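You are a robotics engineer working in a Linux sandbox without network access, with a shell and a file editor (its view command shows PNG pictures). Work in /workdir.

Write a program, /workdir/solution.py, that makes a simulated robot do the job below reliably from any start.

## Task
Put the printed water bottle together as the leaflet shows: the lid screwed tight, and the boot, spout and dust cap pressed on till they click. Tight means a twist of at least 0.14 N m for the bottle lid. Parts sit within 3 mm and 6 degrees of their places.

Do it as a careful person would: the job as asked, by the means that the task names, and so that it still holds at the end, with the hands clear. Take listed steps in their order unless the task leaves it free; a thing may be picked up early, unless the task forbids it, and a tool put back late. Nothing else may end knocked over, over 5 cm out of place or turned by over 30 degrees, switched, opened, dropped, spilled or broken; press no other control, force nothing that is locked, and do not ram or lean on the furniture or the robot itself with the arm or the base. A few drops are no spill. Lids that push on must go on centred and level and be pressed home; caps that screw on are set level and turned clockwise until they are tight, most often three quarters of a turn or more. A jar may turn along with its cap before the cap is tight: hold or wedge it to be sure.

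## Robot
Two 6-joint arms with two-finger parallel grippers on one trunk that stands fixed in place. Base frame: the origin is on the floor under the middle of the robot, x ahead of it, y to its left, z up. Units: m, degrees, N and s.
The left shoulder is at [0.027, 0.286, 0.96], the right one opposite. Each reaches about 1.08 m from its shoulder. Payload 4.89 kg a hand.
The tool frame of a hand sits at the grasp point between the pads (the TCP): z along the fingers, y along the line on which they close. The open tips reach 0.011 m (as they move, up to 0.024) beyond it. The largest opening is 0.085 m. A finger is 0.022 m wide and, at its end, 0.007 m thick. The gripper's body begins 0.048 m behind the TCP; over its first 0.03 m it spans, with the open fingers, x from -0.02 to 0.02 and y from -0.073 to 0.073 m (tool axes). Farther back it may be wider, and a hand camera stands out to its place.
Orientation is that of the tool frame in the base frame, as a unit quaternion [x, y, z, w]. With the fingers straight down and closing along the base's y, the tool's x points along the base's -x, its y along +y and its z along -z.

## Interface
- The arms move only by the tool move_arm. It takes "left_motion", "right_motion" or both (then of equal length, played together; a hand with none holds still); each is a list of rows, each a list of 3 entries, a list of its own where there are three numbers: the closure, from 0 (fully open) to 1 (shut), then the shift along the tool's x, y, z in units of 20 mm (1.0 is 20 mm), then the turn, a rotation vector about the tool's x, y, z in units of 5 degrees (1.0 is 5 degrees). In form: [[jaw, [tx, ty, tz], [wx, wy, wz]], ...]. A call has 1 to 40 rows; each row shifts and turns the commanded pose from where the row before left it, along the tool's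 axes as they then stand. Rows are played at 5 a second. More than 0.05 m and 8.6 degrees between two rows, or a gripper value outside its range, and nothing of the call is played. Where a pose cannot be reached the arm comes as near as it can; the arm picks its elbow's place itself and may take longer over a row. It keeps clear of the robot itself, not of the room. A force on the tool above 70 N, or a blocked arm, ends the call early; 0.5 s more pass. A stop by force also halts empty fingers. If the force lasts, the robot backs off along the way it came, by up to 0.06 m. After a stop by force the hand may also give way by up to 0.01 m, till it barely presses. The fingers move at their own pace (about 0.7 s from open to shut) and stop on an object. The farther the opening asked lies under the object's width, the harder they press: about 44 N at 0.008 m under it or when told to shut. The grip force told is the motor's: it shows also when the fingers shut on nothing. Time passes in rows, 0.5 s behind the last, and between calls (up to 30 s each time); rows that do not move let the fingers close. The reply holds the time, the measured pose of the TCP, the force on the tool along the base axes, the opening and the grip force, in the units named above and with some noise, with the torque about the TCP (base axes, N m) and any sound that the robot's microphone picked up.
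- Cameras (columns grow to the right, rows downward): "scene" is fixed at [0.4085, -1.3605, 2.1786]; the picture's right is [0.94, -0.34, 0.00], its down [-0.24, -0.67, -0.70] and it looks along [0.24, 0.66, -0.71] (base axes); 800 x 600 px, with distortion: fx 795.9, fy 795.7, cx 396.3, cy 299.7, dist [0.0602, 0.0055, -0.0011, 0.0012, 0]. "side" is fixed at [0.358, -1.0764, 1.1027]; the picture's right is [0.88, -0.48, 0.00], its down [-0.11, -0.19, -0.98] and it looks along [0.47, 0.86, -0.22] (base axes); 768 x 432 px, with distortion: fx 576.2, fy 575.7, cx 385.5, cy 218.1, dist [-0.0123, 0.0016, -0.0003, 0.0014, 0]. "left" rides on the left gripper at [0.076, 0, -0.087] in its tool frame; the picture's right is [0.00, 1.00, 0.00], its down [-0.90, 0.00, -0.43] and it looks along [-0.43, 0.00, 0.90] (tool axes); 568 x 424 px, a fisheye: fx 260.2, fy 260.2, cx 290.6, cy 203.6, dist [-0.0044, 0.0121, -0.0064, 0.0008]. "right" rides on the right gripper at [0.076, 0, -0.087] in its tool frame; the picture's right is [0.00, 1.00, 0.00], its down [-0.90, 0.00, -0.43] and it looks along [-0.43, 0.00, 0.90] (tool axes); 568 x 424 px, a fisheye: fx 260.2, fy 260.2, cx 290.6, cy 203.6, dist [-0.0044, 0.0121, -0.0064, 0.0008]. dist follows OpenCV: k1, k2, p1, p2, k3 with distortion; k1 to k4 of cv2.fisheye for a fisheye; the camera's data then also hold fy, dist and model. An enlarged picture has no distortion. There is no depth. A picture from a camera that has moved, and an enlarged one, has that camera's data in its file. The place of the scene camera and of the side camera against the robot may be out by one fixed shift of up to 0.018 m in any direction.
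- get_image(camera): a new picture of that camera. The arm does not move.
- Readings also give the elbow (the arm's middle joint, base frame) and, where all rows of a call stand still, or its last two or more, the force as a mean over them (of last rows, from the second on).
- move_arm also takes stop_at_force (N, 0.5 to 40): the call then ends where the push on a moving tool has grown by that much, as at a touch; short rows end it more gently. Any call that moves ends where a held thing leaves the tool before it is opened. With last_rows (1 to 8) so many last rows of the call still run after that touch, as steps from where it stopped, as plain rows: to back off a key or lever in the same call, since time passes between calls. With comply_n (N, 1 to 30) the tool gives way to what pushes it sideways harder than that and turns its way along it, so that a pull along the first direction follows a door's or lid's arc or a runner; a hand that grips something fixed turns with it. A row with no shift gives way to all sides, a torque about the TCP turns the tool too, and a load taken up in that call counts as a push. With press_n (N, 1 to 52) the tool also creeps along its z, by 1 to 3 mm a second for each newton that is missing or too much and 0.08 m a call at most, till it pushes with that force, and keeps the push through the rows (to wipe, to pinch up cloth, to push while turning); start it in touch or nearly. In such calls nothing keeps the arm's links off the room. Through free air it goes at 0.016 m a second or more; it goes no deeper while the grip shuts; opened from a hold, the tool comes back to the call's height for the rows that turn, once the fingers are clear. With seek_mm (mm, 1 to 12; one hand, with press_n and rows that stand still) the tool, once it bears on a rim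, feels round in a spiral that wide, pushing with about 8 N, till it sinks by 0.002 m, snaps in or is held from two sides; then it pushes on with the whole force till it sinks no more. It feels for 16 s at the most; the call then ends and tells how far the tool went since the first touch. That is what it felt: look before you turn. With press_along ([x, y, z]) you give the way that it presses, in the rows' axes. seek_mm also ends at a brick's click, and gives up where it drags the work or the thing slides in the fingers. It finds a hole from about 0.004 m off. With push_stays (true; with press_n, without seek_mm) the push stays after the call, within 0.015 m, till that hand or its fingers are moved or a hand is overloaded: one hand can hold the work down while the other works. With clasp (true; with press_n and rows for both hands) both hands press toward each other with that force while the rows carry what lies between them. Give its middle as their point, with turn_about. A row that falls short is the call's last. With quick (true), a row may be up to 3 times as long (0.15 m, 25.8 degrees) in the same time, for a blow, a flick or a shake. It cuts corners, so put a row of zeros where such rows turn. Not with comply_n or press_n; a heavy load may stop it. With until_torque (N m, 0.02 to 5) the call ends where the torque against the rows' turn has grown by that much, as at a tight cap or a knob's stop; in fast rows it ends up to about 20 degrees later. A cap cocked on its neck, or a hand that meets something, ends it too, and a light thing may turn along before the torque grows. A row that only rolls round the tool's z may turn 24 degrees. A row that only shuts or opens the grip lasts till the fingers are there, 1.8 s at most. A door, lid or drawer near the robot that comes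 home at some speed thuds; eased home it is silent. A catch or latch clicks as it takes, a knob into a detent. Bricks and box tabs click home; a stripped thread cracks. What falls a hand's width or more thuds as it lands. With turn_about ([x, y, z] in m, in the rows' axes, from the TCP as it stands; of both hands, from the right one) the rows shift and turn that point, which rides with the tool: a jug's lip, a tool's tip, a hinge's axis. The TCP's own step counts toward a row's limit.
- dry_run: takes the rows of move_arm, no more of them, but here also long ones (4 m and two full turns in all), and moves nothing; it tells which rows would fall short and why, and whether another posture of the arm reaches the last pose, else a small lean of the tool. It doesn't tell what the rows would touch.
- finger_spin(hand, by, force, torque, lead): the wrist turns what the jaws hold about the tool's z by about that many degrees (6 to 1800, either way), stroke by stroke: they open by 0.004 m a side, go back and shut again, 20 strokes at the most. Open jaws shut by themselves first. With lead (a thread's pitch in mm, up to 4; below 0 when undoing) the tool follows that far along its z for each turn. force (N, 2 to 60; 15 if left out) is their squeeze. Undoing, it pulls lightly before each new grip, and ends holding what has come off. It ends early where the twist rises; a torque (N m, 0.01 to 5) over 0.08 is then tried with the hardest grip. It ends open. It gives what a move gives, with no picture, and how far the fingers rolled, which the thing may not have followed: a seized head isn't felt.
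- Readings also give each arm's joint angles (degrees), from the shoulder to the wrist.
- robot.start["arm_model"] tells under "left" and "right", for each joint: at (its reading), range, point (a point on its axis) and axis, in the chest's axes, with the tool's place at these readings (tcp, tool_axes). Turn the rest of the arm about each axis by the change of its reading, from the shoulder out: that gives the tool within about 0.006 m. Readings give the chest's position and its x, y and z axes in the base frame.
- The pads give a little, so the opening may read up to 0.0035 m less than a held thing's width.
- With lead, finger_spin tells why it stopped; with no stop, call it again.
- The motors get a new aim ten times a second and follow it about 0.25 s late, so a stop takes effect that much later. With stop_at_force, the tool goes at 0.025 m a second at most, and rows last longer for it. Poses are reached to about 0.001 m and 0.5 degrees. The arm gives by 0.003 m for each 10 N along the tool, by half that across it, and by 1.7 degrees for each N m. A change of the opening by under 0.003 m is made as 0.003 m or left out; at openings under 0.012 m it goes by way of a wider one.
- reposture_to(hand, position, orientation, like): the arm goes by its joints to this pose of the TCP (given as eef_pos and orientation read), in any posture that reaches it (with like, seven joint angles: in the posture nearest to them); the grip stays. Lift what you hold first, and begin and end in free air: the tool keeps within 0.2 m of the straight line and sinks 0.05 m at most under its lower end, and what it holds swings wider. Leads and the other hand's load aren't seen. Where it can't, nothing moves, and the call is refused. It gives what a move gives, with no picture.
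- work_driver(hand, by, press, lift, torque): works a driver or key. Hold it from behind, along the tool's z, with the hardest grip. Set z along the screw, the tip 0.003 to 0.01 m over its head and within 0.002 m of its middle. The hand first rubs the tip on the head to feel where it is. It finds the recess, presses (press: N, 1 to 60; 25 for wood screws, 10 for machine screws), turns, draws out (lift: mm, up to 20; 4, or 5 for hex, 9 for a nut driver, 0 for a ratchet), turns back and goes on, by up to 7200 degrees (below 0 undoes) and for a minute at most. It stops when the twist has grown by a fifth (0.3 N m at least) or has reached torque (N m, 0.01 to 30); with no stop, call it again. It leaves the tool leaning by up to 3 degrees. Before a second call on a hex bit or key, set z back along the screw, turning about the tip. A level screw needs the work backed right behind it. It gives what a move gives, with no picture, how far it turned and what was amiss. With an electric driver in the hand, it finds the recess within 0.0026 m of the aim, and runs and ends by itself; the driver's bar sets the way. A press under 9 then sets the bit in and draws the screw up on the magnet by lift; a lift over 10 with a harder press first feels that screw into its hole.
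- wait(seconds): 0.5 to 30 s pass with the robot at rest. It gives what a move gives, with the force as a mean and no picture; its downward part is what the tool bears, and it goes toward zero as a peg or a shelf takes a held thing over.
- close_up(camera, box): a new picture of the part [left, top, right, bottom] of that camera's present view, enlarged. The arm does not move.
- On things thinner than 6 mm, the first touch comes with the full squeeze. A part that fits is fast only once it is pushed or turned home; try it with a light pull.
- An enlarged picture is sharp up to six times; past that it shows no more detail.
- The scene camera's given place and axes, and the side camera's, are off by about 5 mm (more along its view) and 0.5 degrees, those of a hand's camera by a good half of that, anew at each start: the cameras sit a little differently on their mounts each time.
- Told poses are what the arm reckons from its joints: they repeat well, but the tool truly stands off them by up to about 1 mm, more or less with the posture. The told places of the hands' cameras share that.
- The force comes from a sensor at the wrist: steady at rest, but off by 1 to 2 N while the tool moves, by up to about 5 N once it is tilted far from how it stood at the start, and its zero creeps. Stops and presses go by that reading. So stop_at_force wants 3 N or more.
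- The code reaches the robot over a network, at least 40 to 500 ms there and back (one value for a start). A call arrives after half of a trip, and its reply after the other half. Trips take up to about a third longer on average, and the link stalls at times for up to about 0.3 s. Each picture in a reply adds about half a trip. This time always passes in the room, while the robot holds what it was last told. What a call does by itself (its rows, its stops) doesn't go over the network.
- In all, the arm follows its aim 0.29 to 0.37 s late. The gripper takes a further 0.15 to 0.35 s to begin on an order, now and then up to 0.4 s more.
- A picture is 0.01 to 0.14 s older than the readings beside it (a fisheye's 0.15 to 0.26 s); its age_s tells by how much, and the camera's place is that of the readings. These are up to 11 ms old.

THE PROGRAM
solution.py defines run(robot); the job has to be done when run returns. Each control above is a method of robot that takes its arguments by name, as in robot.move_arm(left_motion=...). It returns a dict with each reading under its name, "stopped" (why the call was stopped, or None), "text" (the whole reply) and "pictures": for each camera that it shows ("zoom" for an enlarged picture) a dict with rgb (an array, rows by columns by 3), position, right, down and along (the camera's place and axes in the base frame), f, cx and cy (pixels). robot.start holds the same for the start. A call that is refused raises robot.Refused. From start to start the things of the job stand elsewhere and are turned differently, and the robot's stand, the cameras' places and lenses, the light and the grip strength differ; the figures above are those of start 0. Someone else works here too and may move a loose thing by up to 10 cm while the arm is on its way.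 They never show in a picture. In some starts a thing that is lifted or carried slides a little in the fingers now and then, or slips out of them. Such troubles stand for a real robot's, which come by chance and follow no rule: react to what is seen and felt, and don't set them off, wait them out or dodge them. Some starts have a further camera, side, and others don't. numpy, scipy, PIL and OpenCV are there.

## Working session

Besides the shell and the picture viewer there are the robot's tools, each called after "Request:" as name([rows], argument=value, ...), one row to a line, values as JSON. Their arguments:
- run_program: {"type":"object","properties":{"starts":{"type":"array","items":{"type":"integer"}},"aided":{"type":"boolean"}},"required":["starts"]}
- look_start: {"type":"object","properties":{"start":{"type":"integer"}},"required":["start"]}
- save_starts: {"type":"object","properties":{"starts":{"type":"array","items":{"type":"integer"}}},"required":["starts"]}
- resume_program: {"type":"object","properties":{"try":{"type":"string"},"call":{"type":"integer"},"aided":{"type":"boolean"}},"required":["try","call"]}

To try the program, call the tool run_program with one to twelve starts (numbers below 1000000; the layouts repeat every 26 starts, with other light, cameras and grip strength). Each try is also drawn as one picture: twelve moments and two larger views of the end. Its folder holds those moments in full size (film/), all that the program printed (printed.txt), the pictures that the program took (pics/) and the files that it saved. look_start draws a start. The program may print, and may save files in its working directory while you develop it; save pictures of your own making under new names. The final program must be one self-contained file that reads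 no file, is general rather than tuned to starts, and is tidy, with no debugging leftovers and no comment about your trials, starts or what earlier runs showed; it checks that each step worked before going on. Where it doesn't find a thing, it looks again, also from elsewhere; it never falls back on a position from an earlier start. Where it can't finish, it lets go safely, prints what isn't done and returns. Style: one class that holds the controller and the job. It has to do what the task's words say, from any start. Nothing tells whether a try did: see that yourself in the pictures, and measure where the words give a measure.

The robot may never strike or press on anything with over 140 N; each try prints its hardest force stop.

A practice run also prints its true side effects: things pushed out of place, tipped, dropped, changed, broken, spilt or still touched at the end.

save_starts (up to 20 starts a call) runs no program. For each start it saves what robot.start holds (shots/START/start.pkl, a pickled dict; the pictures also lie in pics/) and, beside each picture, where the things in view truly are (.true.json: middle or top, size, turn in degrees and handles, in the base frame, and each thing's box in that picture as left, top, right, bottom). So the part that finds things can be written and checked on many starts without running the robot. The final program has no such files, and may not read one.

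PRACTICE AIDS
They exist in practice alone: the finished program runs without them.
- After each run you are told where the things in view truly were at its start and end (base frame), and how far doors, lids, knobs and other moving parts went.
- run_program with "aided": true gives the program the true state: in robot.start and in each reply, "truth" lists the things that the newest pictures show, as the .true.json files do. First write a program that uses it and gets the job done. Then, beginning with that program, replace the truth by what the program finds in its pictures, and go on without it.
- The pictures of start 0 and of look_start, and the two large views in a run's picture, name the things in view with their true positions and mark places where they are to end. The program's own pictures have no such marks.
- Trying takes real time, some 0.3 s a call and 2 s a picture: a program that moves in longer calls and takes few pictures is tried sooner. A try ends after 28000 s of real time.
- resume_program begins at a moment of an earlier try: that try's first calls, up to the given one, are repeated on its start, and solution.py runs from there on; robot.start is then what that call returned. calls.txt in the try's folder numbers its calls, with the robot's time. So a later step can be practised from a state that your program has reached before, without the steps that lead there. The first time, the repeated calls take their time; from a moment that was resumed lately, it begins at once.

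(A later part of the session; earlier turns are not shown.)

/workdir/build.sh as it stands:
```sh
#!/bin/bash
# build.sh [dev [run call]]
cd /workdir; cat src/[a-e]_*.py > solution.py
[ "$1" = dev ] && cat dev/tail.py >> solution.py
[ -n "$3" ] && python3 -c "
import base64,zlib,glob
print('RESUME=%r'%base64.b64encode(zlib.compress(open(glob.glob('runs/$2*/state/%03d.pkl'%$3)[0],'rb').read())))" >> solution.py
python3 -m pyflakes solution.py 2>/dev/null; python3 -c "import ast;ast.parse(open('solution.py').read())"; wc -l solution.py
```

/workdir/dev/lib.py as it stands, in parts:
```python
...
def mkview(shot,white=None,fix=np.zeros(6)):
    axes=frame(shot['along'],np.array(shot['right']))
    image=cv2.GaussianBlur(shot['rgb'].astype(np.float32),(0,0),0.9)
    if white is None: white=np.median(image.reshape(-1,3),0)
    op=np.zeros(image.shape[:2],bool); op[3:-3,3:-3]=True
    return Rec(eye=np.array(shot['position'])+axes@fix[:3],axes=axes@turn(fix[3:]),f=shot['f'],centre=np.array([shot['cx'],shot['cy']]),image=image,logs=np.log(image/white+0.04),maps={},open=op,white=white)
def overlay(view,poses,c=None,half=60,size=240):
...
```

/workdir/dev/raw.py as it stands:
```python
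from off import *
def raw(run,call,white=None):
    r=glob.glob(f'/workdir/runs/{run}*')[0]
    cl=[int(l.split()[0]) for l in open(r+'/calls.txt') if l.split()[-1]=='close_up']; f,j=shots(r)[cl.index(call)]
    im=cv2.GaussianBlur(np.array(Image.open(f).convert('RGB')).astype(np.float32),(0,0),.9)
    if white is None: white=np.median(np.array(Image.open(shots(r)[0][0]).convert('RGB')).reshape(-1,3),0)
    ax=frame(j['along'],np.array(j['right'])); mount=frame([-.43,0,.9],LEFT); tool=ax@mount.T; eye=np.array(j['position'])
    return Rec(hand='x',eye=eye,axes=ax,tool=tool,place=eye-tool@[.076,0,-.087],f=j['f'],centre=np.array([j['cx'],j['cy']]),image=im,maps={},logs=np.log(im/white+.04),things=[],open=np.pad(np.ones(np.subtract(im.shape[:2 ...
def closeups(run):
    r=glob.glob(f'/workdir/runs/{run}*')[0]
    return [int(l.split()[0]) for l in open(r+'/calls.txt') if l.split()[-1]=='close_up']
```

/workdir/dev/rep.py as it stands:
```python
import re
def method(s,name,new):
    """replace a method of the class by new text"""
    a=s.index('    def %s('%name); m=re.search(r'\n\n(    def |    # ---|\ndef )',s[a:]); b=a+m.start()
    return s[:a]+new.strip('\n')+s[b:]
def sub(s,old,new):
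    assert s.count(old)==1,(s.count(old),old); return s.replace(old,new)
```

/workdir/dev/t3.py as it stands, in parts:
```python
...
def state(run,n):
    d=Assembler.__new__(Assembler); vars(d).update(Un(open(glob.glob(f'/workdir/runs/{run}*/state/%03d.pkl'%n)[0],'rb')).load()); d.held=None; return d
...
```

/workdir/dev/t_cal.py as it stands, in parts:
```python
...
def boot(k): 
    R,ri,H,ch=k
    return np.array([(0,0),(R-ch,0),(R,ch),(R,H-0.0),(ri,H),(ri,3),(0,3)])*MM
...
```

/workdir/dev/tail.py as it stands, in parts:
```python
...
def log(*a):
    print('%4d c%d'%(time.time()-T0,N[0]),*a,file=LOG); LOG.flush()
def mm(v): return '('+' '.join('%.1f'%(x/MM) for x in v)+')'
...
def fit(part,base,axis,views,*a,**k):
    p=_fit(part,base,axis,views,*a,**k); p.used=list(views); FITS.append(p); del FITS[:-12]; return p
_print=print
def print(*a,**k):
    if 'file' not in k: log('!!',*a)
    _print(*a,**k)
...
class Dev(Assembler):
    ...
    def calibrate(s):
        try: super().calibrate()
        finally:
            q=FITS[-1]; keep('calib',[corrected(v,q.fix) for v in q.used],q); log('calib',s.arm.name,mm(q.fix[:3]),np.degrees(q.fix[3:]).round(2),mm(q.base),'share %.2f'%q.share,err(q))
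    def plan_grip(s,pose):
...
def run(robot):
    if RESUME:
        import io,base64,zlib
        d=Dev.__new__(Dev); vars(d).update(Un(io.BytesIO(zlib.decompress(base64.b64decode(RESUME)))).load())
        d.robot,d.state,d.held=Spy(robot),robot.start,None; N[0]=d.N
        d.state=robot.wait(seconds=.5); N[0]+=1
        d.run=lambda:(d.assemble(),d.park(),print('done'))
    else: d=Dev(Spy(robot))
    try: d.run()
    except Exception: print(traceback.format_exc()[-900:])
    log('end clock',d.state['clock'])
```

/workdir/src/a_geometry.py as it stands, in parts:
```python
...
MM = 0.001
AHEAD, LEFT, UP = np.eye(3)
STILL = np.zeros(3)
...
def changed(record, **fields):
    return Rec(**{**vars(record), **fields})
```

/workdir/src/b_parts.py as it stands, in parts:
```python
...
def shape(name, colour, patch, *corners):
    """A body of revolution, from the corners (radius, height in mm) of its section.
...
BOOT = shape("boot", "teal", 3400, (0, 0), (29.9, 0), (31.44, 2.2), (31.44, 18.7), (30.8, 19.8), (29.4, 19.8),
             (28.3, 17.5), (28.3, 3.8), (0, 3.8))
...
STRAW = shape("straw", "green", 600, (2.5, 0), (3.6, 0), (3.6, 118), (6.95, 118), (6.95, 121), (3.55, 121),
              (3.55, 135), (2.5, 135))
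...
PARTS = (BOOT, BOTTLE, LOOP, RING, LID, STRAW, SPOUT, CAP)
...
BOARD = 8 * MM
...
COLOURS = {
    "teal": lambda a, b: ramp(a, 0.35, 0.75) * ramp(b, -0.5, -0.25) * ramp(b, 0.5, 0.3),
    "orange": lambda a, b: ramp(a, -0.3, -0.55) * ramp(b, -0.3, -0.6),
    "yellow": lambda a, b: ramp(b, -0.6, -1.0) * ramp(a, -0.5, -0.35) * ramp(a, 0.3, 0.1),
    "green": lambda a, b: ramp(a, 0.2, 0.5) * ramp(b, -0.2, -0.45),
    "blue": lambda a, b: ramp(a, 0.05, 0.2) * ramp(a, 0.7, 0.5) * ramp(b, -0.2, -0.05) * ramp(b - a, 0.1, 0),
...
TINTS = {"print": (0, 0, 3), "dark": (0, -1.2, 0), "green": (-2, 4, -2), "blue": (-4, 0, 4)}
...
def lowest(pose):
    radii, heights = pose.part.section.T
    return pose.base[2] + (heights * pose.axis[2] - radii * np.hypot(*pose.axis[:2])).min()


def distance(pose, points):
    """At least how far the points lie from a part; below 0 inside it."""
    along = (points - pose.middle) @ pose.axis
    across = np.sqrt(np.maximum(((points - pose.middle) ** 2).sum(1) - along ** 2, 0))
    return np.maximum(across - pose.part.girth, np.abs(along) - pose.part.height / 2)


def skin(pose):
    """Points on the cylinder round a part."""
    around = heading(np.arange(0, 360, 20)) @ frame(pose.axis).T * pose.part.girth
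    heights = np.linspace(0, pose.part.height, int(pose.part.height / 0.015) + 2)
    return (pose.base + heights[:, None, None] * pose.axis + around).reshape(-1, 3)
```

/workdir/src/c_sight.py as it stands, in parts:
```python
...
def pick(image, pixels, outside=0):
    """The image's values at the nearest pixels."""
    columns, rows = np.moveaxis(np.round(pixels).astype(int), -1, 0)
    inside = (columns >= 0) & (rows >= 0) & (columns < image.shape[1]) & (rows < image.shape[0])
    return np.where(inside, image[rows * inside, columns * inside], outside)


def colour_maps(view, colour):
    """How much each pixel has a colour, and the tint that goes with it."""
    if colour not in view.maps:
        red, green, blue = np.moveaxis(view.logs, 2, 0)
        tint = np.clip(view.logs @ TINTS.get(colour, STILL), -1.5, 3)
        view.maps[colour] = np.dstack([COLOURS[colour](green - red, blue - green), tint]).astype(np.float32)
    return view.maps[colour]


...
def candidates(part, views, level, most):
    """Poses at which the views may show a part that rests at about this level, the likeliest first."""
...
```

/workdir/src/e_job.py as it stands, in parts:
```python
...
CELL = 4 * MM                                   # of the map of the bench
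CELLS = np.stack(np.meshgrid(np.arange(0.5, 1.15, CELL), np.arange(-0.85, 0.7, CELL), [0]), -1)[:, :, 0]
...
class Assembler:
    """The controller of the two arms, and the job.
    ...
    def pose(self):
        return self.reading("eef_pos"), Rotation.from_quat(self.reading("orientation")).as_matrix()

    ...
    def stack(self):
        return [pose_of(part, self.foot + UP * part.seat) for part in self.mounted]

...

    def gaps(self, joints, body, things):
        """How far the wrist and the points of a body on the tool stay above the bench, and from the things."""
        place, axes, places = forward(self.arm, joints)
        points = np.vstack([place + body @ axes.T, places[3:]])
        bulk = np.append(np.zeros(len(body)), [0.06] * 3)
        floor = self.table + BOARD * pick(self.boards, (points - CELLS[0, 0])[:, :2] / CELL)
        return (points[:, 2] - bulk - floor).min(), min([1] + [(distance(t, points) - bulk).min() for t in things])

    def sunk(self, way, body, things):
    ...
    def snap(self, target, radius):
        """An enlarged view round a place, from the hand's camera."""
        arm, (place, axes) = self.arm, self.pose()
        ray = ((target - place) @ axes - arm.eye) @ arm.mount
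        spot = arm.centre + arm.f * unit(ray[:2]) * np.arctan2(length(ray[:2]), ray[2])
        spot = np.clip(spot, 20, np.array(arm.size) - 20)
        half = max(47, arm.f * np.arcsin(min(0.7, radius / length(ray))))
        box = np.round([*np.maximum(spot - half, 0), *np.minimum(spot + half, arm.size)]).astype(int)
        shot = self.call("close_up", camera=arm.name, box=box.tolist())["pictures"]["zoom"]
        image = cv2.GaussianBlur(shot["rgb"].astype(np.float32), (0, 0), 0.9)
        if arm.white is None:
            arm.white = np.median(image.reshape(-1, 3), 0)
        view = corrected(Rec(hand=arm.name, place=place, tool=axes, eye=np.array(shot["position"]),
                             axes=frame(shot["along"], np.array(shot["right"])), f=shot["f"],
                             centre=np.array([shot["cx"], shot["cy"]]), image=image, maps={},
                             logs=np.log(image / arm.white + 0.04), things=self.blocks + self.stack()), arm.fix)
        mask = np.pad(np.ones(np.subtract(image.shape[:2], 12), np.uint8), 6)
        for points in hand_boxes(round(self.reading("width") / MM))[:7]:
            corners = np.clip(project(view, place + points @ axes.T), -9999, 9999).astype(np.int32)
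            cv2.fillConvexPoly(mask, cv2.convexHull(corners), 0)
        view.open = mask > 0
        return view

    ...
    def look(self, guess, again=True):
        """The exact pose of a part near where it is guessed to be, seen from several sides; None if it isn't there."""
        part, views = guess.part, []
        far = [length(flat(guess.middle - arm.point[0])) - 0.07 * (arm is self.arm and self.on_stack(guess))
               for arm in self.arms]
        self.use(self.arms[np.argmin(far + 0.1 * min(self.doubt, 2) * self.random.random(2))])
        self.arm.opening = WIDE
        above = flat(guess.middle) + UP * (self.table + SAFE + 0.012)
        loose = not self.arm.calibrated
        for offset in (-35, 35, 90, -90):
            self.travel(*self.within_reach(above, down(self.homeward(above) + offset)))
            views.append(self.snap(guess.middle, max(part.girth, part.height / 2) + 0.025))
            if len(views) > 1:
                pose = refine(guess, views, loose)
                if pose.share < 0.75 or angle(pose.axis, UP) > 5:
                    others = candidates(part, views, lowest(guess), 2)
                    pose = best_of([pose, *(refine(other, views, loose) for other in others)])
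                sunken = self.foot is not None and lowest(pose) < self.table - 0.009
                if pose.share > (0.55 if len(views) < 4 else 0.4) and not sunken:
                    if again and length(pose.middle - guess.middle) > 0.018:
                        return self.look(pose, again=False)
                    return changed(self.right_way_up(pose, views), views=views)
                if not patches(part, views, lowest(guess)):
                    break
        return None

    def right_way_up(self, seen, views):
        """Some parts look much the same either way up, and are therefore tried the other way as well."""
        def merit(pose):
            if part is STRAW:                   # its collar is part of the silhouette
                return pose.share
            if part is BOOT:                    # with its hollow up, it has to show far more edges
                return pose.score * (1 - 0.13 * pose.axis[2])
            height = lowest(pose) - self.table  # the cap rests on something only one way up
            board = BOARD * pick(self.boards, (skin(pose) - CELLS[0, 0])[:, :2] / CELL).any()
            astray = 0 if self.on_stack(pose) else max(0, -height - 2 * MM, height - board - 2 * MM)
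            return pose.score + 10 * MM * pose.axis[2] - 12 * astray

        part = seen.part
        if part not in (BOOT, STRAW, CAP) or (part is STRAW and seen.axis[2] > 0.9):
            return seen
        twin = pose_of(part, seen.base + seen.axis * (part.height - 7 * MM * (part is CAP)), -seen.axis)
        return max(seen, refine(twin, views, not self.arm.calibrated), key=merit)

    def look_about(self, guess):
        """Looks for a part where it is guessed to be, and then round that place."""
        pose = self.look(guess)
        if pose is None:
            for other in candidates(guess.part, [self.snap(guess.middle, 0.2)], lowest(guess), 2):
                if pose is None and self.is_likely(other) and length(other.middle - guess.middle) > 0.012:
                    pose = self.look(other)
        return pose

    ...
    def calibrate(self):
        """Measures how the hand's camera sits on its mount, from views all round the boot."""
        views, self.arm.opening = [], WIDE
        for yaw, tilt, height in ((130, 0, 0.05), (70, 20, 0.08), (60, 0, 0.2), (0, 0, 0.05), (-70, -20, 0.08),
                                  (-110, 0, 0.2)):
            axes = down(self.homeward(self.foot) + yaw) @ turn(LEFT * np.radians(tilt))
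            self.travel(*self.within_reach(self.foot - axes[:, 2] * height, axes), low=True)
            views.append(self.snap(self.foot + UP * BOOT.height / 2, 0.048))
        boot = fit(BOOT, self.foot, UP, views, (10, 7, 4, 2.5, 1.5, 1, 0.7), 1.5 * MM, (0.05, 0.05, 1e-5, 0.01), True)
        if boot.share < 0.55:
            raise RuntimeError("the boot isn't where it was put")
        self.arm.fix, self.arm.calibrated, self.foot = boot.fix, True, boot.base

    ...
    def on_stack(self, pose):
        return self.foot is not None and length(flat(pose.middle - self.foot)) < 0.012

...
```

```bash
cd /workdir && cat > /tmp/ed.py <<'E'
import sys; sys.path.insert(0,'dev')
from rep import *
f='src/c_sight.py'; s=open(f).read()
s=sub(s,'''    """How much each pixel has a colour, and the tint that goes with it."""
    if colour not in view.maps:
        red, green, blue = np.moveaxis(view.logs, 2, 0)
        tint = np.clip(view.logs @ TINTS.get(colour, STILL), -1.5, 3)
        view.maps[colour] = np.dstack([COLOURS[colour](green - red, blue - green), tint]).astype(np.float32)
''','''    """How much each pixel has a colour, and the tint that goes with it. A view keeps only its last maps."""
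    if colour not in view.maps:
        logs = np.log(view.image / view.white + 0.04)
        red, green, blue = np.moveaxis(logs, 2, 0)
        tint = np.clip(logs @ np.float32(TINTS.get(colour, STILL)), -1.5, 3)
        view.maps.clear()
        view.maps[colour] = np.dstack([COLOURS[colour](green - red, blue - green), tint]).astype(np.float32)
''')
open(f,'w').write(s)
f='src/e_job.py'; s=open(f).read()
s=sub(s,'''                             centre=np.array([shot["cx"], shot["cy"]]), image=image, maps={},
                             logs=np.log(image / arm.white + 0.04), things=self.blocks + self.stack()), arm.fix)
''','''                             centre=np.array([shot["cx"], shot["cy"]]), image=image, white=arm.white, maps={},
                             things=self.blocks + self.stack()), arm.fix)
''')
s=sub(s,'''    def gaps(self, joints, body, things):
''','''    def floor(self, points):
        """The height of the bench, or of a board on it, under the points."""
        return self.table + BOARD * pick(self.boards, (points - CELLS[0, 0])[..., :2] / CELL)

    def gaps(self, joints, body, things):
''')
s=sub(s,'''        floor = self.table + BOARD * pick(self.boards, (points - CELLS[0, 0])[:, :2] / CELL)
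        return (points[:, 2] - bulk - floor).min(), min([1] + [(distance(t, points) - bulk).min() for t in things])
''','''        beside = [(distance(thing, points) - bulk).min() for thing in things]
        return (points[:, 2] - bulk - self.floor(points)).min(), min([1] + beside)
''')
s=sub(s,'''                sunken = self.foot is not None and lowest(pose) < self.table - 0.009
''','''                sunken = not loose and lowest(pose) < self.table - 0.009
''')
s=sub(s,'''                    return changed(self.right_way_up(pose, views), views=views)
''','''                    pose = changed(self.right_way_up(pose, views), views=views)
                    return self.level_camera(pose) if loose and part is BOOT and self.foot is not None else pose
''')
s=sub(s,'''            height = lowest(pose) - self.table  # the cap rests on something only one way up
            board = BOARD * pick(self.boards, (skin(pose) - CELLS[0, 0])[:, :2] / CELL).any()
            astray = 0 if self.on_stack(pose) else max(0, -height - 2 * MM, height - board - 2 * MM)
            return pose.score + 10 * MM * pose.axis[2] - 12 * astray
''','''            astray = max(self.table - lowest(pose), lowest(pose) - self.floor(skin(pose)).max(), 2 * MM) - 2 * MM
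            return pose.score + 10 * MM * pose.axis[2] - 12 * astray * (not self.on_stack(pose))
''')
s=sub(s,'''        """Some parts look much the same either way up, and are therefore tried the other way as well."""
        def merit(pose):
            if part is STRAW:                   # its collar is part of the silhouette
                return pose.share
            if part is BOOT:                    # with its hollow up, it has to show far more edges
''','''        """Some parts look much the same either way up, and are therefore tried the other way as well.

        The straw's collar stands out of its silhouette, the boot shows far more edges with its hollow up, and
        the cap rests on something only one way up.
        """
        def merit(pose):
            if part is STRAW:
                return pose.share
            if part is BOOT:
''')
s=sub(s,'''    def look_about(self, guess):
''','''    def level_camera(self, boot):
        """A camera that isn't calibrated yet misjudges heights. The boot, resting on the bench, shows by how much."""
        error = np.clip(lowest(boot) - self.floor(boot.middle), -0.015, 0.015)
        self.arm.fix = self.arm.fix + np.append(UP * error, STILL)
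        return changed(boot, base=boot.base - UP * error, middle=boot.middle - UP * error)

    def look_about(self, guess):
''')
s=sub(s,"self.arm.fix, self.arm.calibrated, self.foot = boot.fix, True, boot.base","self.arm.fix, self.arm.calibrated, self.foot = self.arm.fix + boot.fix, True, boot.base")
open(f,'w').write(s)
f='dev/tail.py'; s=open(f).read()
s=sub(s,"    log('end clock',d.state['clock'])","    import resource; log('end clock',d.state['clock'],'peak MB',resource.getrusage(resource.RUSAGE_SELF).ru_maxrss//1024)")
s=sub(s,"mm(q.fix[:3]),np.degrees(q.fix[3:])","mm(s.arm.fix[:3]),np.degrees(q.fix[3:])")
s=sub(s,"del FITS[:-12]","del FITS[:-2]")
open(f,'w').write(s)
f='dev/raw.py'; s=open(f).read(); s=sub(s,"logs=np.log(im/white+.04)","white=white"); open(f,'w').write(s)
E
python3 /tmp/ed.py
cat > dev/t2.py <<'E'
import sys,resource; sys.path.insert(0,'dev')
from raw import *
mb=lambda:resource.getrusage(resource.RUSAGE_SELF).ru_maxrss//1024
print('imports',mb())
V=[raw('054_start634',c) for c in closeups('054_start634')[:7]]
for v in V: v.white=np.float32(v.white)
t=time.time()
for p in PARTS: print(p.name,['%.2f'%q.share for q in candidates(p,V,.74,5)][:2],end='; ')
print('\nsurvey',mb(),'%.1fs'%(time.time()-t))
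a=Assembler.__new__(Assembler); a.table=.74; a.boards=np.ones(CELLS.shape[:2],bool); print(a.floor(np.array([.8,0,0])),a.floor(np.array([[.8,0,0],[2,0,0]])))
E
python3 dev/t2.py; grep survey runs/054_start634/log.txt | head -1; ./build.sh dev; awk 'length>120' src/*.py | wc -l
```

```text
imports 87
boot ['0.66', '0.22']; bottle ['0.94', '0.94']; carry loop ['0.73', '0.12']; sealing ring ['0.85', '0.15']; lid ['0.71', '0.49']; straw ['0.65']; spout ['0.94', '0.30']; dust cap ['0.86', '0.82']; 
survey 148 8.8s
0.748 [0.748 0.74 ]
  38 c16 survey boot 0.66; bottle 0.95/0.17; loop 0.73; ring 0.85/0.24; lid 0.71; straw 0.65; spout 0.94; cap 0.82/0.25;
1553 solution.py
0
```

Request:
run_program(starts=[856,301,412,1078,1189,1522], aided=true)

```text
start 856: the program ran to its end; ended at 1117 s after 478 calls; force stops 0; side effects: none; picture: runs/055_start856/film.png
truly, at the start (base frame, m): bottle boot middle [0.872, -0.036, 0.75], turned 8.0 degrees; carry loop middle [0.878, 0.216, 0.76], turned -89.0 degrees; sealing ring middle [0.876, 0.406, 0.758], turned -89.0 degrees; drinking straw middle [0.87, -0.279, 0.815], turned -87.0 degrees; printed bottle middle [0.877, 0.318, 0.81], turned -89.0 degrees; bottle lid middle [0.916, -0.179, 0.759], turned 39.0 degrees; drinking spout middle [0.938, -0.257, 0.753], turned -107.0 degrees; dust cap middle [0.861, -0.436, 0.769], turned 105.0 degrees; lid parts board middle [0.871, -0.303, 0.764], turned -87.0 degrees; small yellow t-shirt middle [0.747, 0.608, 0.775], its own corners (two of the hem, then the upper outer ends) [[0.669, 0.601, 0.745], [0.741, 0.611, 0.745], [0.798, 0.507, 0.745], [0.693, 0.683, 0.745]], the middle of its top edge [0.832, 0.583, 0.749], 21% lying open
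truly, at the end (base frame, m): bottle boot middle [0.745, 0.004, 0.75], turned 31.0 degrees; carry loop middle [0.758, -0.001, 0.848], turned -22.0 degrees; sealing ring middle [0.746, 0.004, 0.855], turned -161.0 degrees; drinking straw middle [0.745, 0.004, 0.834], turned -28.0 degrees; printed bottle middle [0.745, 0.004, 0.806], turned -159.0 degrees; bottle lid middle [0.745, 0.004, 0.871], turned 106.0 degrees; drinking spout middle [0.745, 0.004, 0.893], turned -124.0 degrees; dust cap middle [0.745, 0.004, 0.895], turned -179.0 degrees; small yellow t-shirt middle [0.747, 0.608, 0.775], its own corners (two of the hem, then the upper outer ends) [[0.669, 0.601, 0.745], [0.741, 0.611, 0.745], [0.798, 0.507, 0.745], [0.693, 0.683, 0.745]], the middle of its top edge [0.832, 0.583, 0.749], 21% lying open
the boot isn't where it was put; trying again
the bottle slipped out of the fingers; trying again
The bottle is put together.

start 301: the program ran to its end; ended at 931 s after 419 calls; force stops 0; side effects: none; picture: runs/055_start301/film.png
truly, at the start (base frame, m): bottle boot middle [0.903, -0.092, 0.75], turned -19.0 degrees; carry loop middle [0.876, 0.107, 0.76], turned -81.0 degrees; sealing ring middle [0.848, 0.295, 0.758], turned -81.0 degrees; drinking straw middle [0.884, -0.386, 0.815], turned -90.0 degrees; printed bottle middle [0.861, 0.208, 0.81], turned -81.0 degrees; bottle lid middle [0.917, -0.294, 0.761], turned 37.0 degrees; drinking spout middle [0.81, -0.423, 0.752], turned 93.0 degrees; dust cap middle [0.833, -0.486, 0.768], turned 160.0 degrees; bottle parts board middle [0.863, 0.194, 0.748], turned -81.0 degrees; small yellow t-shirt middle [0.747, 0.508, 0.775], its own corners (two of the hem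, then the upper outer ends) [[0.669, 0.501, 0.745], [0.741, 0.511, 0.745], [0.798, 0.407, 0.745], [0.693, 0.583, 0.745]], the middle of its top edge [0.832, 0.483, 0.749], 21% lying open; shirt tote middle [0.852, 0.495, 0.77], turned -90.0 degrees; small green t-shirt middle [0.956, 0.502, 0.776], its own corners (two of the hem, then the upper outer ends) [[0.938, 0.494, 0.765], [0.959, 0.488, 0.745], [0.975, 0.562, 0.745], [0.98, 0.398, 0.752]], the middle of its top edge [1.018, 0.498, 0.745], 20% lying open
truly, at the end (base frame, m): bottle boot middle [0.751, -0.002, 0.75], turned -2.0 degrees; carry loop middle [0.764, -0.005, 0.848], turned -17.0 degrees; sealing ring middle [0.75, -0.002, 0.854], turned -133.0 degrees; drinking straw middle [0.752, -0.002, 0.833], turned -15.0 degrees; printed bottle middle [0.751, -0.002, 0.806], turned -134.0 degrees; bottle lid middle [0.751, -0.002, 0.87], turned -80.0 degrees; drinking spout middle [0.751, -0.002, 0.893], turned 25.0 degrees; dust cap middle [0.751, -0.002, 0.895], turned -137.0 degrees; small yellow t-shirt middle [0.747, 0.508, 0.775], its own corners (two of the hem, then the upper outer ends) [[0.669, 0.501, 0.745], [0.741, 0.511, 0.745], [0.798, 0.407, 0.745], [0.693, 0.583, 0.745]], the middle of its top edge [0.832, 0.483, 0.749], 21% lying open
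the lid has been moved; trying again
The bottle is put together.

start 412: the program ran to its end; ended at 867 s after 361 calls; force stops 0; side effects: none; picture: runs/055_start412/film.png
truly, at the start (base frame, m): bottle boot middle [0.872, -0.091, 0.75], turned 5.0 degrees; carry loop middle [0.871, 0.104, 0.76], turned -85.0 degrees; sealing ring middle [0.854, 0.294, 0.758], turned -85.0 degrees; drinking straw middle [0.883, -0.377, 0.815], turned -90.0 degrees; printed bottle middle [0.862, 0.206, 0.81], turned -85.0 degrees; bottle lid middle [0.914, -0.321, 0.761], turned -77.0 degrees; drinking spout middle [0.849, -0.429, 0.763], turned -83.0 degrees; dust cap middle [0.851, -0.534, 0.767], turned -171.0 degrees; lid parts board middle [0.883, -0.401, 0.764], turned -90.0 degrees; bottle parts board middle [0.863, 0.192, 0.748], turned -85.0 degrees
truly, at the end (base frame, m): bottle boot middle [0.747, -0.004, 0.75], turned 6.0 degrees; carry loop middle [0.757, -0.012, 0.848], turned -40.0 degrees; sealing ring middle [0.747, -0.003, 0.854], turned -161.0 degrees; drinking straw middle [0.748, -0.004, 0.833], turned -30.0 degrees; printed bottle middle [0.748, -0.004, 0.806], turned -159.0 degrees; bottle lid middle [0.748, -0.004, 0.87], turned 42.0 degrees; drinking spout middle [0.748, -0.004, 0.893], turned -126.0 degrees; dust cap middle [0.748, -0.004, 0.895], turned 138.0 degrees; small yellow t-shirt middle [0.747, 0.508, 0.775], its own corners (two of the hem, then the upper outer ends) [[0.669, 0.501, 0.745], [0.741, 0.511, 0.745], [0.798, 0.407, 0.745], [0.693, 0.583, 0.745]], the middle of its top edge [0.832, 0.483, 0.749], 21% lying open
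The bottle is put together.

start 1078: the program ran to its end; ended at 1012 s after 382 calls; force stops 0; side effects: none; picture: runs/055_start1078/film.png
truly, at the start (base frame, m): bottle boot middle [0.908, -0.046, 0.75], turned 8.0 degrees; carry loop middle [0.881, 0.18, 0.76], turned -91.0 degrees; sealing ring middle [0.885, 0.37, 0.758], turned -91.0 degrees; drinking straw middle [0.878, -0.311, 0.815], turned -91.0 degrees; printed bottle middle [0.911, 0.266, 0.776], turned 3.0 degrees; bottle lid middle [0.907, -0.221, 0.761], turned 30.0 degrees; drinking spout middle [0.93, -0.348, 0.76], turned -9.0 degrees; dust cap middle [0.867, -0.404, 0.769], turned -165.0 degrees; lid parts board middle [0.878, -0.335, 0.764], turned -91.0 degrees; bottle parts board middle [0.882, 0.268, 0.748], turned -91.0 degrees; small yellow t-shirt middle [0.747, 0.558, 0.775], its own corners (two of the hem, then the upper outer ends) [[0.669, 0.551, 0.745], [0.741, 0.561, 0.745], [0.798, 0.457, 0.745], [0.693, 0.633, 0.745]], the middle of its top edge [0.832, 0.533, 0.749], 21% lying open
truly, at the end (base frame, m): bottle boot middle [0.753, -0.005, 0.75], turned 34.0 degrees; carry loop middle [0.765, -0.007, 0.848], turned -10.0 degrees; sealing ring middle [0.752, -0.006, 0.855], turned -160.0 degrees; drinking straw middle [0.752, -0.006, 0.834], turned -30.0 degrees; printed bottle middle [0.753, -0.005, 0.806], turned 124.0 degrees; bottle lid middle [0.753, -0.005, 0.871], turned 19.0 degrees; drinking spout middle [0.753, -0.005, 0.893], turned -28.0 degrees; dust cap middle [0.753, -0.005, 0.895], turned -58.0 degrees; small yellow t-shirt middle [0.747, 0.558, 0.775], its own corners (two of the hem, then the upper outer ends)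 [[0.669, 0.551, 0.745], [0.741, 0.561, 0.745], [0.798, 0.457, 0.745], [0.693, 0.633, 0.745]], the middle of its top edge [0.832, 0.533, 0.749], 21% lying open
the carry loop slipped out of the fingers; trying again
The bottle is put together.

start 1189: the program ran to its end; ended at 914 s after 395 calls; force stops 0; side effects: none; picture: runs/055_start1189/film.png
truly, at the start (base frame, m): bottle boot middle [0.868, -0.126, 0.75], turned -35.0 degrees; carry loop middle [0.843, 0.117, 0.76], turned -98.0 degrees; sealing ring middle [0.868, 0.306, 0.758], turned -98.0 degrees; drinking straw middle [0.877, -0.384, 0.815], turned -91.0 degrees; printed bottle middle [0.835, 0.226, 0.776], turned 119.0 degrees; bottle lid middle [0.86, -0.29, 0.761], turned -100.0 degrees; drinking spout middle [0.804, -0.368, 0.752], turned 31.0 degrees; dust cap middle [0.912, -0.471, 0.769], turned -62.0 degrees; bottle parts board middle [0.855, 0.205, 0.748], turned -98.0 degrees; small yellow t-shirt middle [0.747, 0.508, 0.775], its own corners (two of the hem, then the upper outer ends) [[0.669, 0.501, 0.745], [0.741, 0.511, 0.745], [0.798, 0.407, 0.745], [0.693, 0.583, 0.745]], the middle of its top edge [0.832, 0.483, 0.749], 21% lying open; shirt tote middle [0.852, 0.495, 0.77], turned -90.0 degrees; small green t-shirt middle [0.956, 0.502, 0.776], its own corners (two of the hem, then the upper outer ends) [[0.938, 0.494, 0.765], [0.959, 0.488, 0.745], [0.975, 0.562, 0.745], [0.98, 0.398, 0.752]], the middle of its top edge [1.018, 0.498, 0.745], 20% lying open
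truly, at the end (base frame, m): bottle boot middle [0.74, 0.003, 0.75], turned -35.0 degrees; carry loop middle [0.75, -0.005, 0.848], turned -40.0 degrees; sealing ring middle [0.74, 0.003, 0.854], turned -169.0 degrees; drinking straw middle [0.741, 0.003, 0.833], turned -28.0 degrees; printed bottle middle [0.74, 0.003, 0.806], turned 97.0 degrees; bottle lid middle [0.74, 0.003, 0.87], turned -57.0 degrees; drinking spout middle [0.74, 0.003, 0.893], turned 133.0 degrees; dust cap middle [0.74, 0.003, 0.895], turned 17.0 degrees; small yellow t-shirt middle [0.747, 0.508, 0.775], its own corners (two of the hem, then the upper outer ends) [[0.669, 0.501, 0.745], [0.741, 0.511, 0.745], [0.798, 0.407, 0.745], [0.693, 0.583, 0.745]], the middle of its top edge [0.832, 0.483, 0.749], 21% lying open
the spout has been moved; trying again
The bottle is put together.

start 1522: the program ran to its end; ended at 964 s after 421 calls; force stops 0; side effects: none; picture: runs/055_start1522/film.png
truly, at the start (base frame, m): bottle boot middle [0.94, -0.164, 0.75], turned 9.0 degrees; carry loop middle [0.915, 0.057, 0.76], turned -91.0 degrees; sealing ring middle [0.917, 0.247, 0.758], turned -91.0 degrees; drinking straw middle [0.935, -0.427, 0.815], turned -89.0 degrees; printed bottle middle [0.894, 0.149, 0.776], turned -81.0 degrees; bottle lid middle [0.919, -0.336, 0.761], turned 74.0 degrees; drinking spout middle [0.905, -0.515, 0.763], turned -14.0 degrees; dust cap middle [0.919, -0.6, 0.767], turned -16.0 degrees
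truly, at the end (base frame, m): bottle boot middle [0.747, -0.001, 0.75], turned 41.0 degrees; carry loop middle [0.76, 0.0, 0.848], turned 6.0 degrees; sealing ring middle [1.03, -0.172, 0.767], turned 1.0 degrees; drinking straw middle [0.935, -0.427, 0.815], turned -89.0 degrees; printed bottle middle [0.747, -0.001, 0.806], turned 163.0 degrees; bottle lid middle [0.919, -0.336, 0.761], turned 74.0 degrees; drinking spout middle [0.905, -0.515, 0.763], turned -14.0 degrees; dust cap middle [0.919, -0.6, 0.767], turned -16.0 degrees; small yellow t-shirt middle [0.797, 0.458, 0.775], its own corners (two of the hem, then the upper outer ends) [[0.719, 0.451, 0.745], [0.791, 0.461, 0.745], [0.847, 0.357, 0.745], [0.743, 0.533, 0.745]], the middle of its top edge [0.882, 0.433, 0.749], 21% lying open
the sealing ring slipped out of the fingers; trying again
there was no room for the fingers at the sealing ring; trying again
there was no room for the fingers at the sealing ring; trying again
there was no room for the fingers at the sealing ring; trying again
there was no room for the fingers at the sealing ring; trying again
there was no room for the fingers at the sealing ring; trying again
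there was no room for the fingers at the sealing ring; trying again
there was no room for the fingers at the sealing ring; trying again
there was no room for the fingers at the sealing ring; trying again
there was no room for the fingers at the sealing ring; trying again
there was no room for the fingers at the sealing ring; trying again
there was no room for the fingers at the sealing ring; trying again
there was no room for the fingers at the sealing ring; trying again
there was no room for the fingers at the sealing ring; trying again
there was no room for the fingers at the sealing ring; trying again
there was no room for the fingers at the sealing ring; trying again
there was no room for the fingers at the sealing ring; trying again
there was no room for the fingers at the sealing ring; trying again
there was no room for the fingers at the sealing ring; trying again
there was no room for the fingers at the sealing ring; trying again
there was no room for the fingers at the sealing ring; trying again
there was no room for the fingers at the sealing ring; trying again
there was no room for the fingers at the sealing ring; trying again
there was no room for the fingers at the sealing ring; trying again
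Not done: sealing ring, lid, straw, spout, dust cap; the sealing ring doesn't get to its place.
```

```bash
cd /workdir && sed -n '/== sealing ring/,$p' runs/055_start1522/log.txt | cut -c6-140 | head -32; python3 -c "
from PIL import Image
import glob
fs=sorted(glob.glob('runs/055_start1522/ov/*look_ring.jpg'))
o=Image.new('RGB',(1300,568))
for i,f in enumerate((fs[-1],fs[-4])): o.paste(Image.open(f).crop((0,0,568,284)),(0,284*i))
m=Image.open(sorted(glob.glob('runs/055_start1522/film/*'))[-1]).convert('RGB'); m.thumbnail((730,568)); o.paste(m,(570,0))
o.save('m1.png')"
```

```text
c207 == sealing ring clicks 1 (745.7 -1.4 739.5)
c211 look sealing ring left OK 2 (915.3 247.4 758.5) share 0.99 err(-1.7 0.4 0.5) tilt 1.7/0 
c211 grip tilt 0 rank 0 tool 0 q6 4 gaps (9.7 20.0)
c216    jaws 0.0 -> 5.9 (914.9 223.7 781.1) [ 0.   0.  -0.1]
c216 stand-off share 0.97 err(-0.9 0.2 -0.9) tilt 0.5/0 w 5.9
c218 held share 0.89 sunk 0.6 off grip (0.4 0.0 0.6) 0.1 deg w 5.9 err(-0.7 0.1 -1.0) tilt 0.3/0
c218 carry 30 rows  0.5s 35 35 35 35 35 45 52 62 78 104 130 140 147 155 155
c221 carry 24 rows  0.2s 145 145 145 145 150 150 150 150 150 155 155 155
c222    .  (757.0 -41.8 915.8) F [0.8, 0.8, -0.8] w 0.0 stopped in row 18 (left hand): the held thing left the tool; the commanded  thu
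c222 !! the sealing ring slipped out of the fingers; trying again
c226 look bottle left OK 2 (745.8 -0.7 804.9) share 0.75 err(-1.2 0.3 -1.1) tilt 0.4/0 vs seat (-0.2 0.9 -0.4)
c226 == sealing ring clicks 1 (745.8 -0.7 739.5)
c231 look sealing ring right NONE 2 (773.0 -24.4 742.1) share 0.00 err(-257.0 147.6 -24.9) tilt 0.0/90 
c236 look sealing ring right OK 2 (1030.0 -174.0 766.3) share 0.99 err(-0.0 -2.0 -0.7) tilt 90.2/90 
c236 !! there was no room for the fingers at the sealing ring; trying again
c240 look bottle right OK 2 (747.2 -2.9 805.0) share 0.66 err(0.2 -1.9 -1.0) tilt 0.4/0 vs seat (1.3 -2.6 -0.4)
c240 == sealing ring clicks 1 (747.2 -2.9 739.5)
c244 look sealing ring right OK 2 (1030.2 -173.9 765.8) share 0.99 err(0.2 -1.9 -1.2) tilt 90.2/90 
c244 !! there was no room for the fingers at the sealing ring; trying again
c249 look bottle left OK 2 (745.4 -0.6 805.0) share 0.70 err(-1.6 0.4 -1.0) tilt 0.4/0 vs seat (-2.1 2.5 -0.4)
c249 == sealing ring clicks 1 (745.4 -0.6 739.5)
c254 look sealing ring right OK 2 (1030.3 -174.0 765.8) share 0.99 err(0.3 -2.0 -1.2) tilt 90.2/90 
c254 !! there was no room for the fingers at the sealing ring; trying again
c258 look bottle right OK 2 (747.2 -3.0 804.9) share 0.66 err(0.2 -2.0 -1.1) tilt 0.4/0 vs seat (1.8 -2.8 -0.5)
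c258 == sealing ring clicks 1 (747.2 -3.0 739.5)
c262 look sealing ring right OK 2 (1030.2 -174.0 765.8) share 0.99 err(0.2 -2.0 -1.2) tilt 90.2/90 
c262 !! there was no room for the fingers at the sealing ring; trying again
c267 look bottle left OK 2 (745.8 -0.9 804.5) share 0.69 err(-1.2 0.1 -1.5) tilt 0.5/0 vs seat (-1.9 2.2 -0.9)
c267 == sealing ring clicks 1 (745.8 -0.9 739.5)
c272 look sealing ring right OK 2 (1029.9 -174.2 766.4) share 0.98 err(-0.1 -2.2 -0.6) tilt 90.1/90 
c272 !! there was no room for the fingers at the sealing ring; trying again
c276 look bottle right OK 2 (747.1 -2.9 805.4) share 0.67 err(0.1 -1.9 -0.6) tilt 0.4/0 vs seat (1.3 -2.3 -0.0)
```

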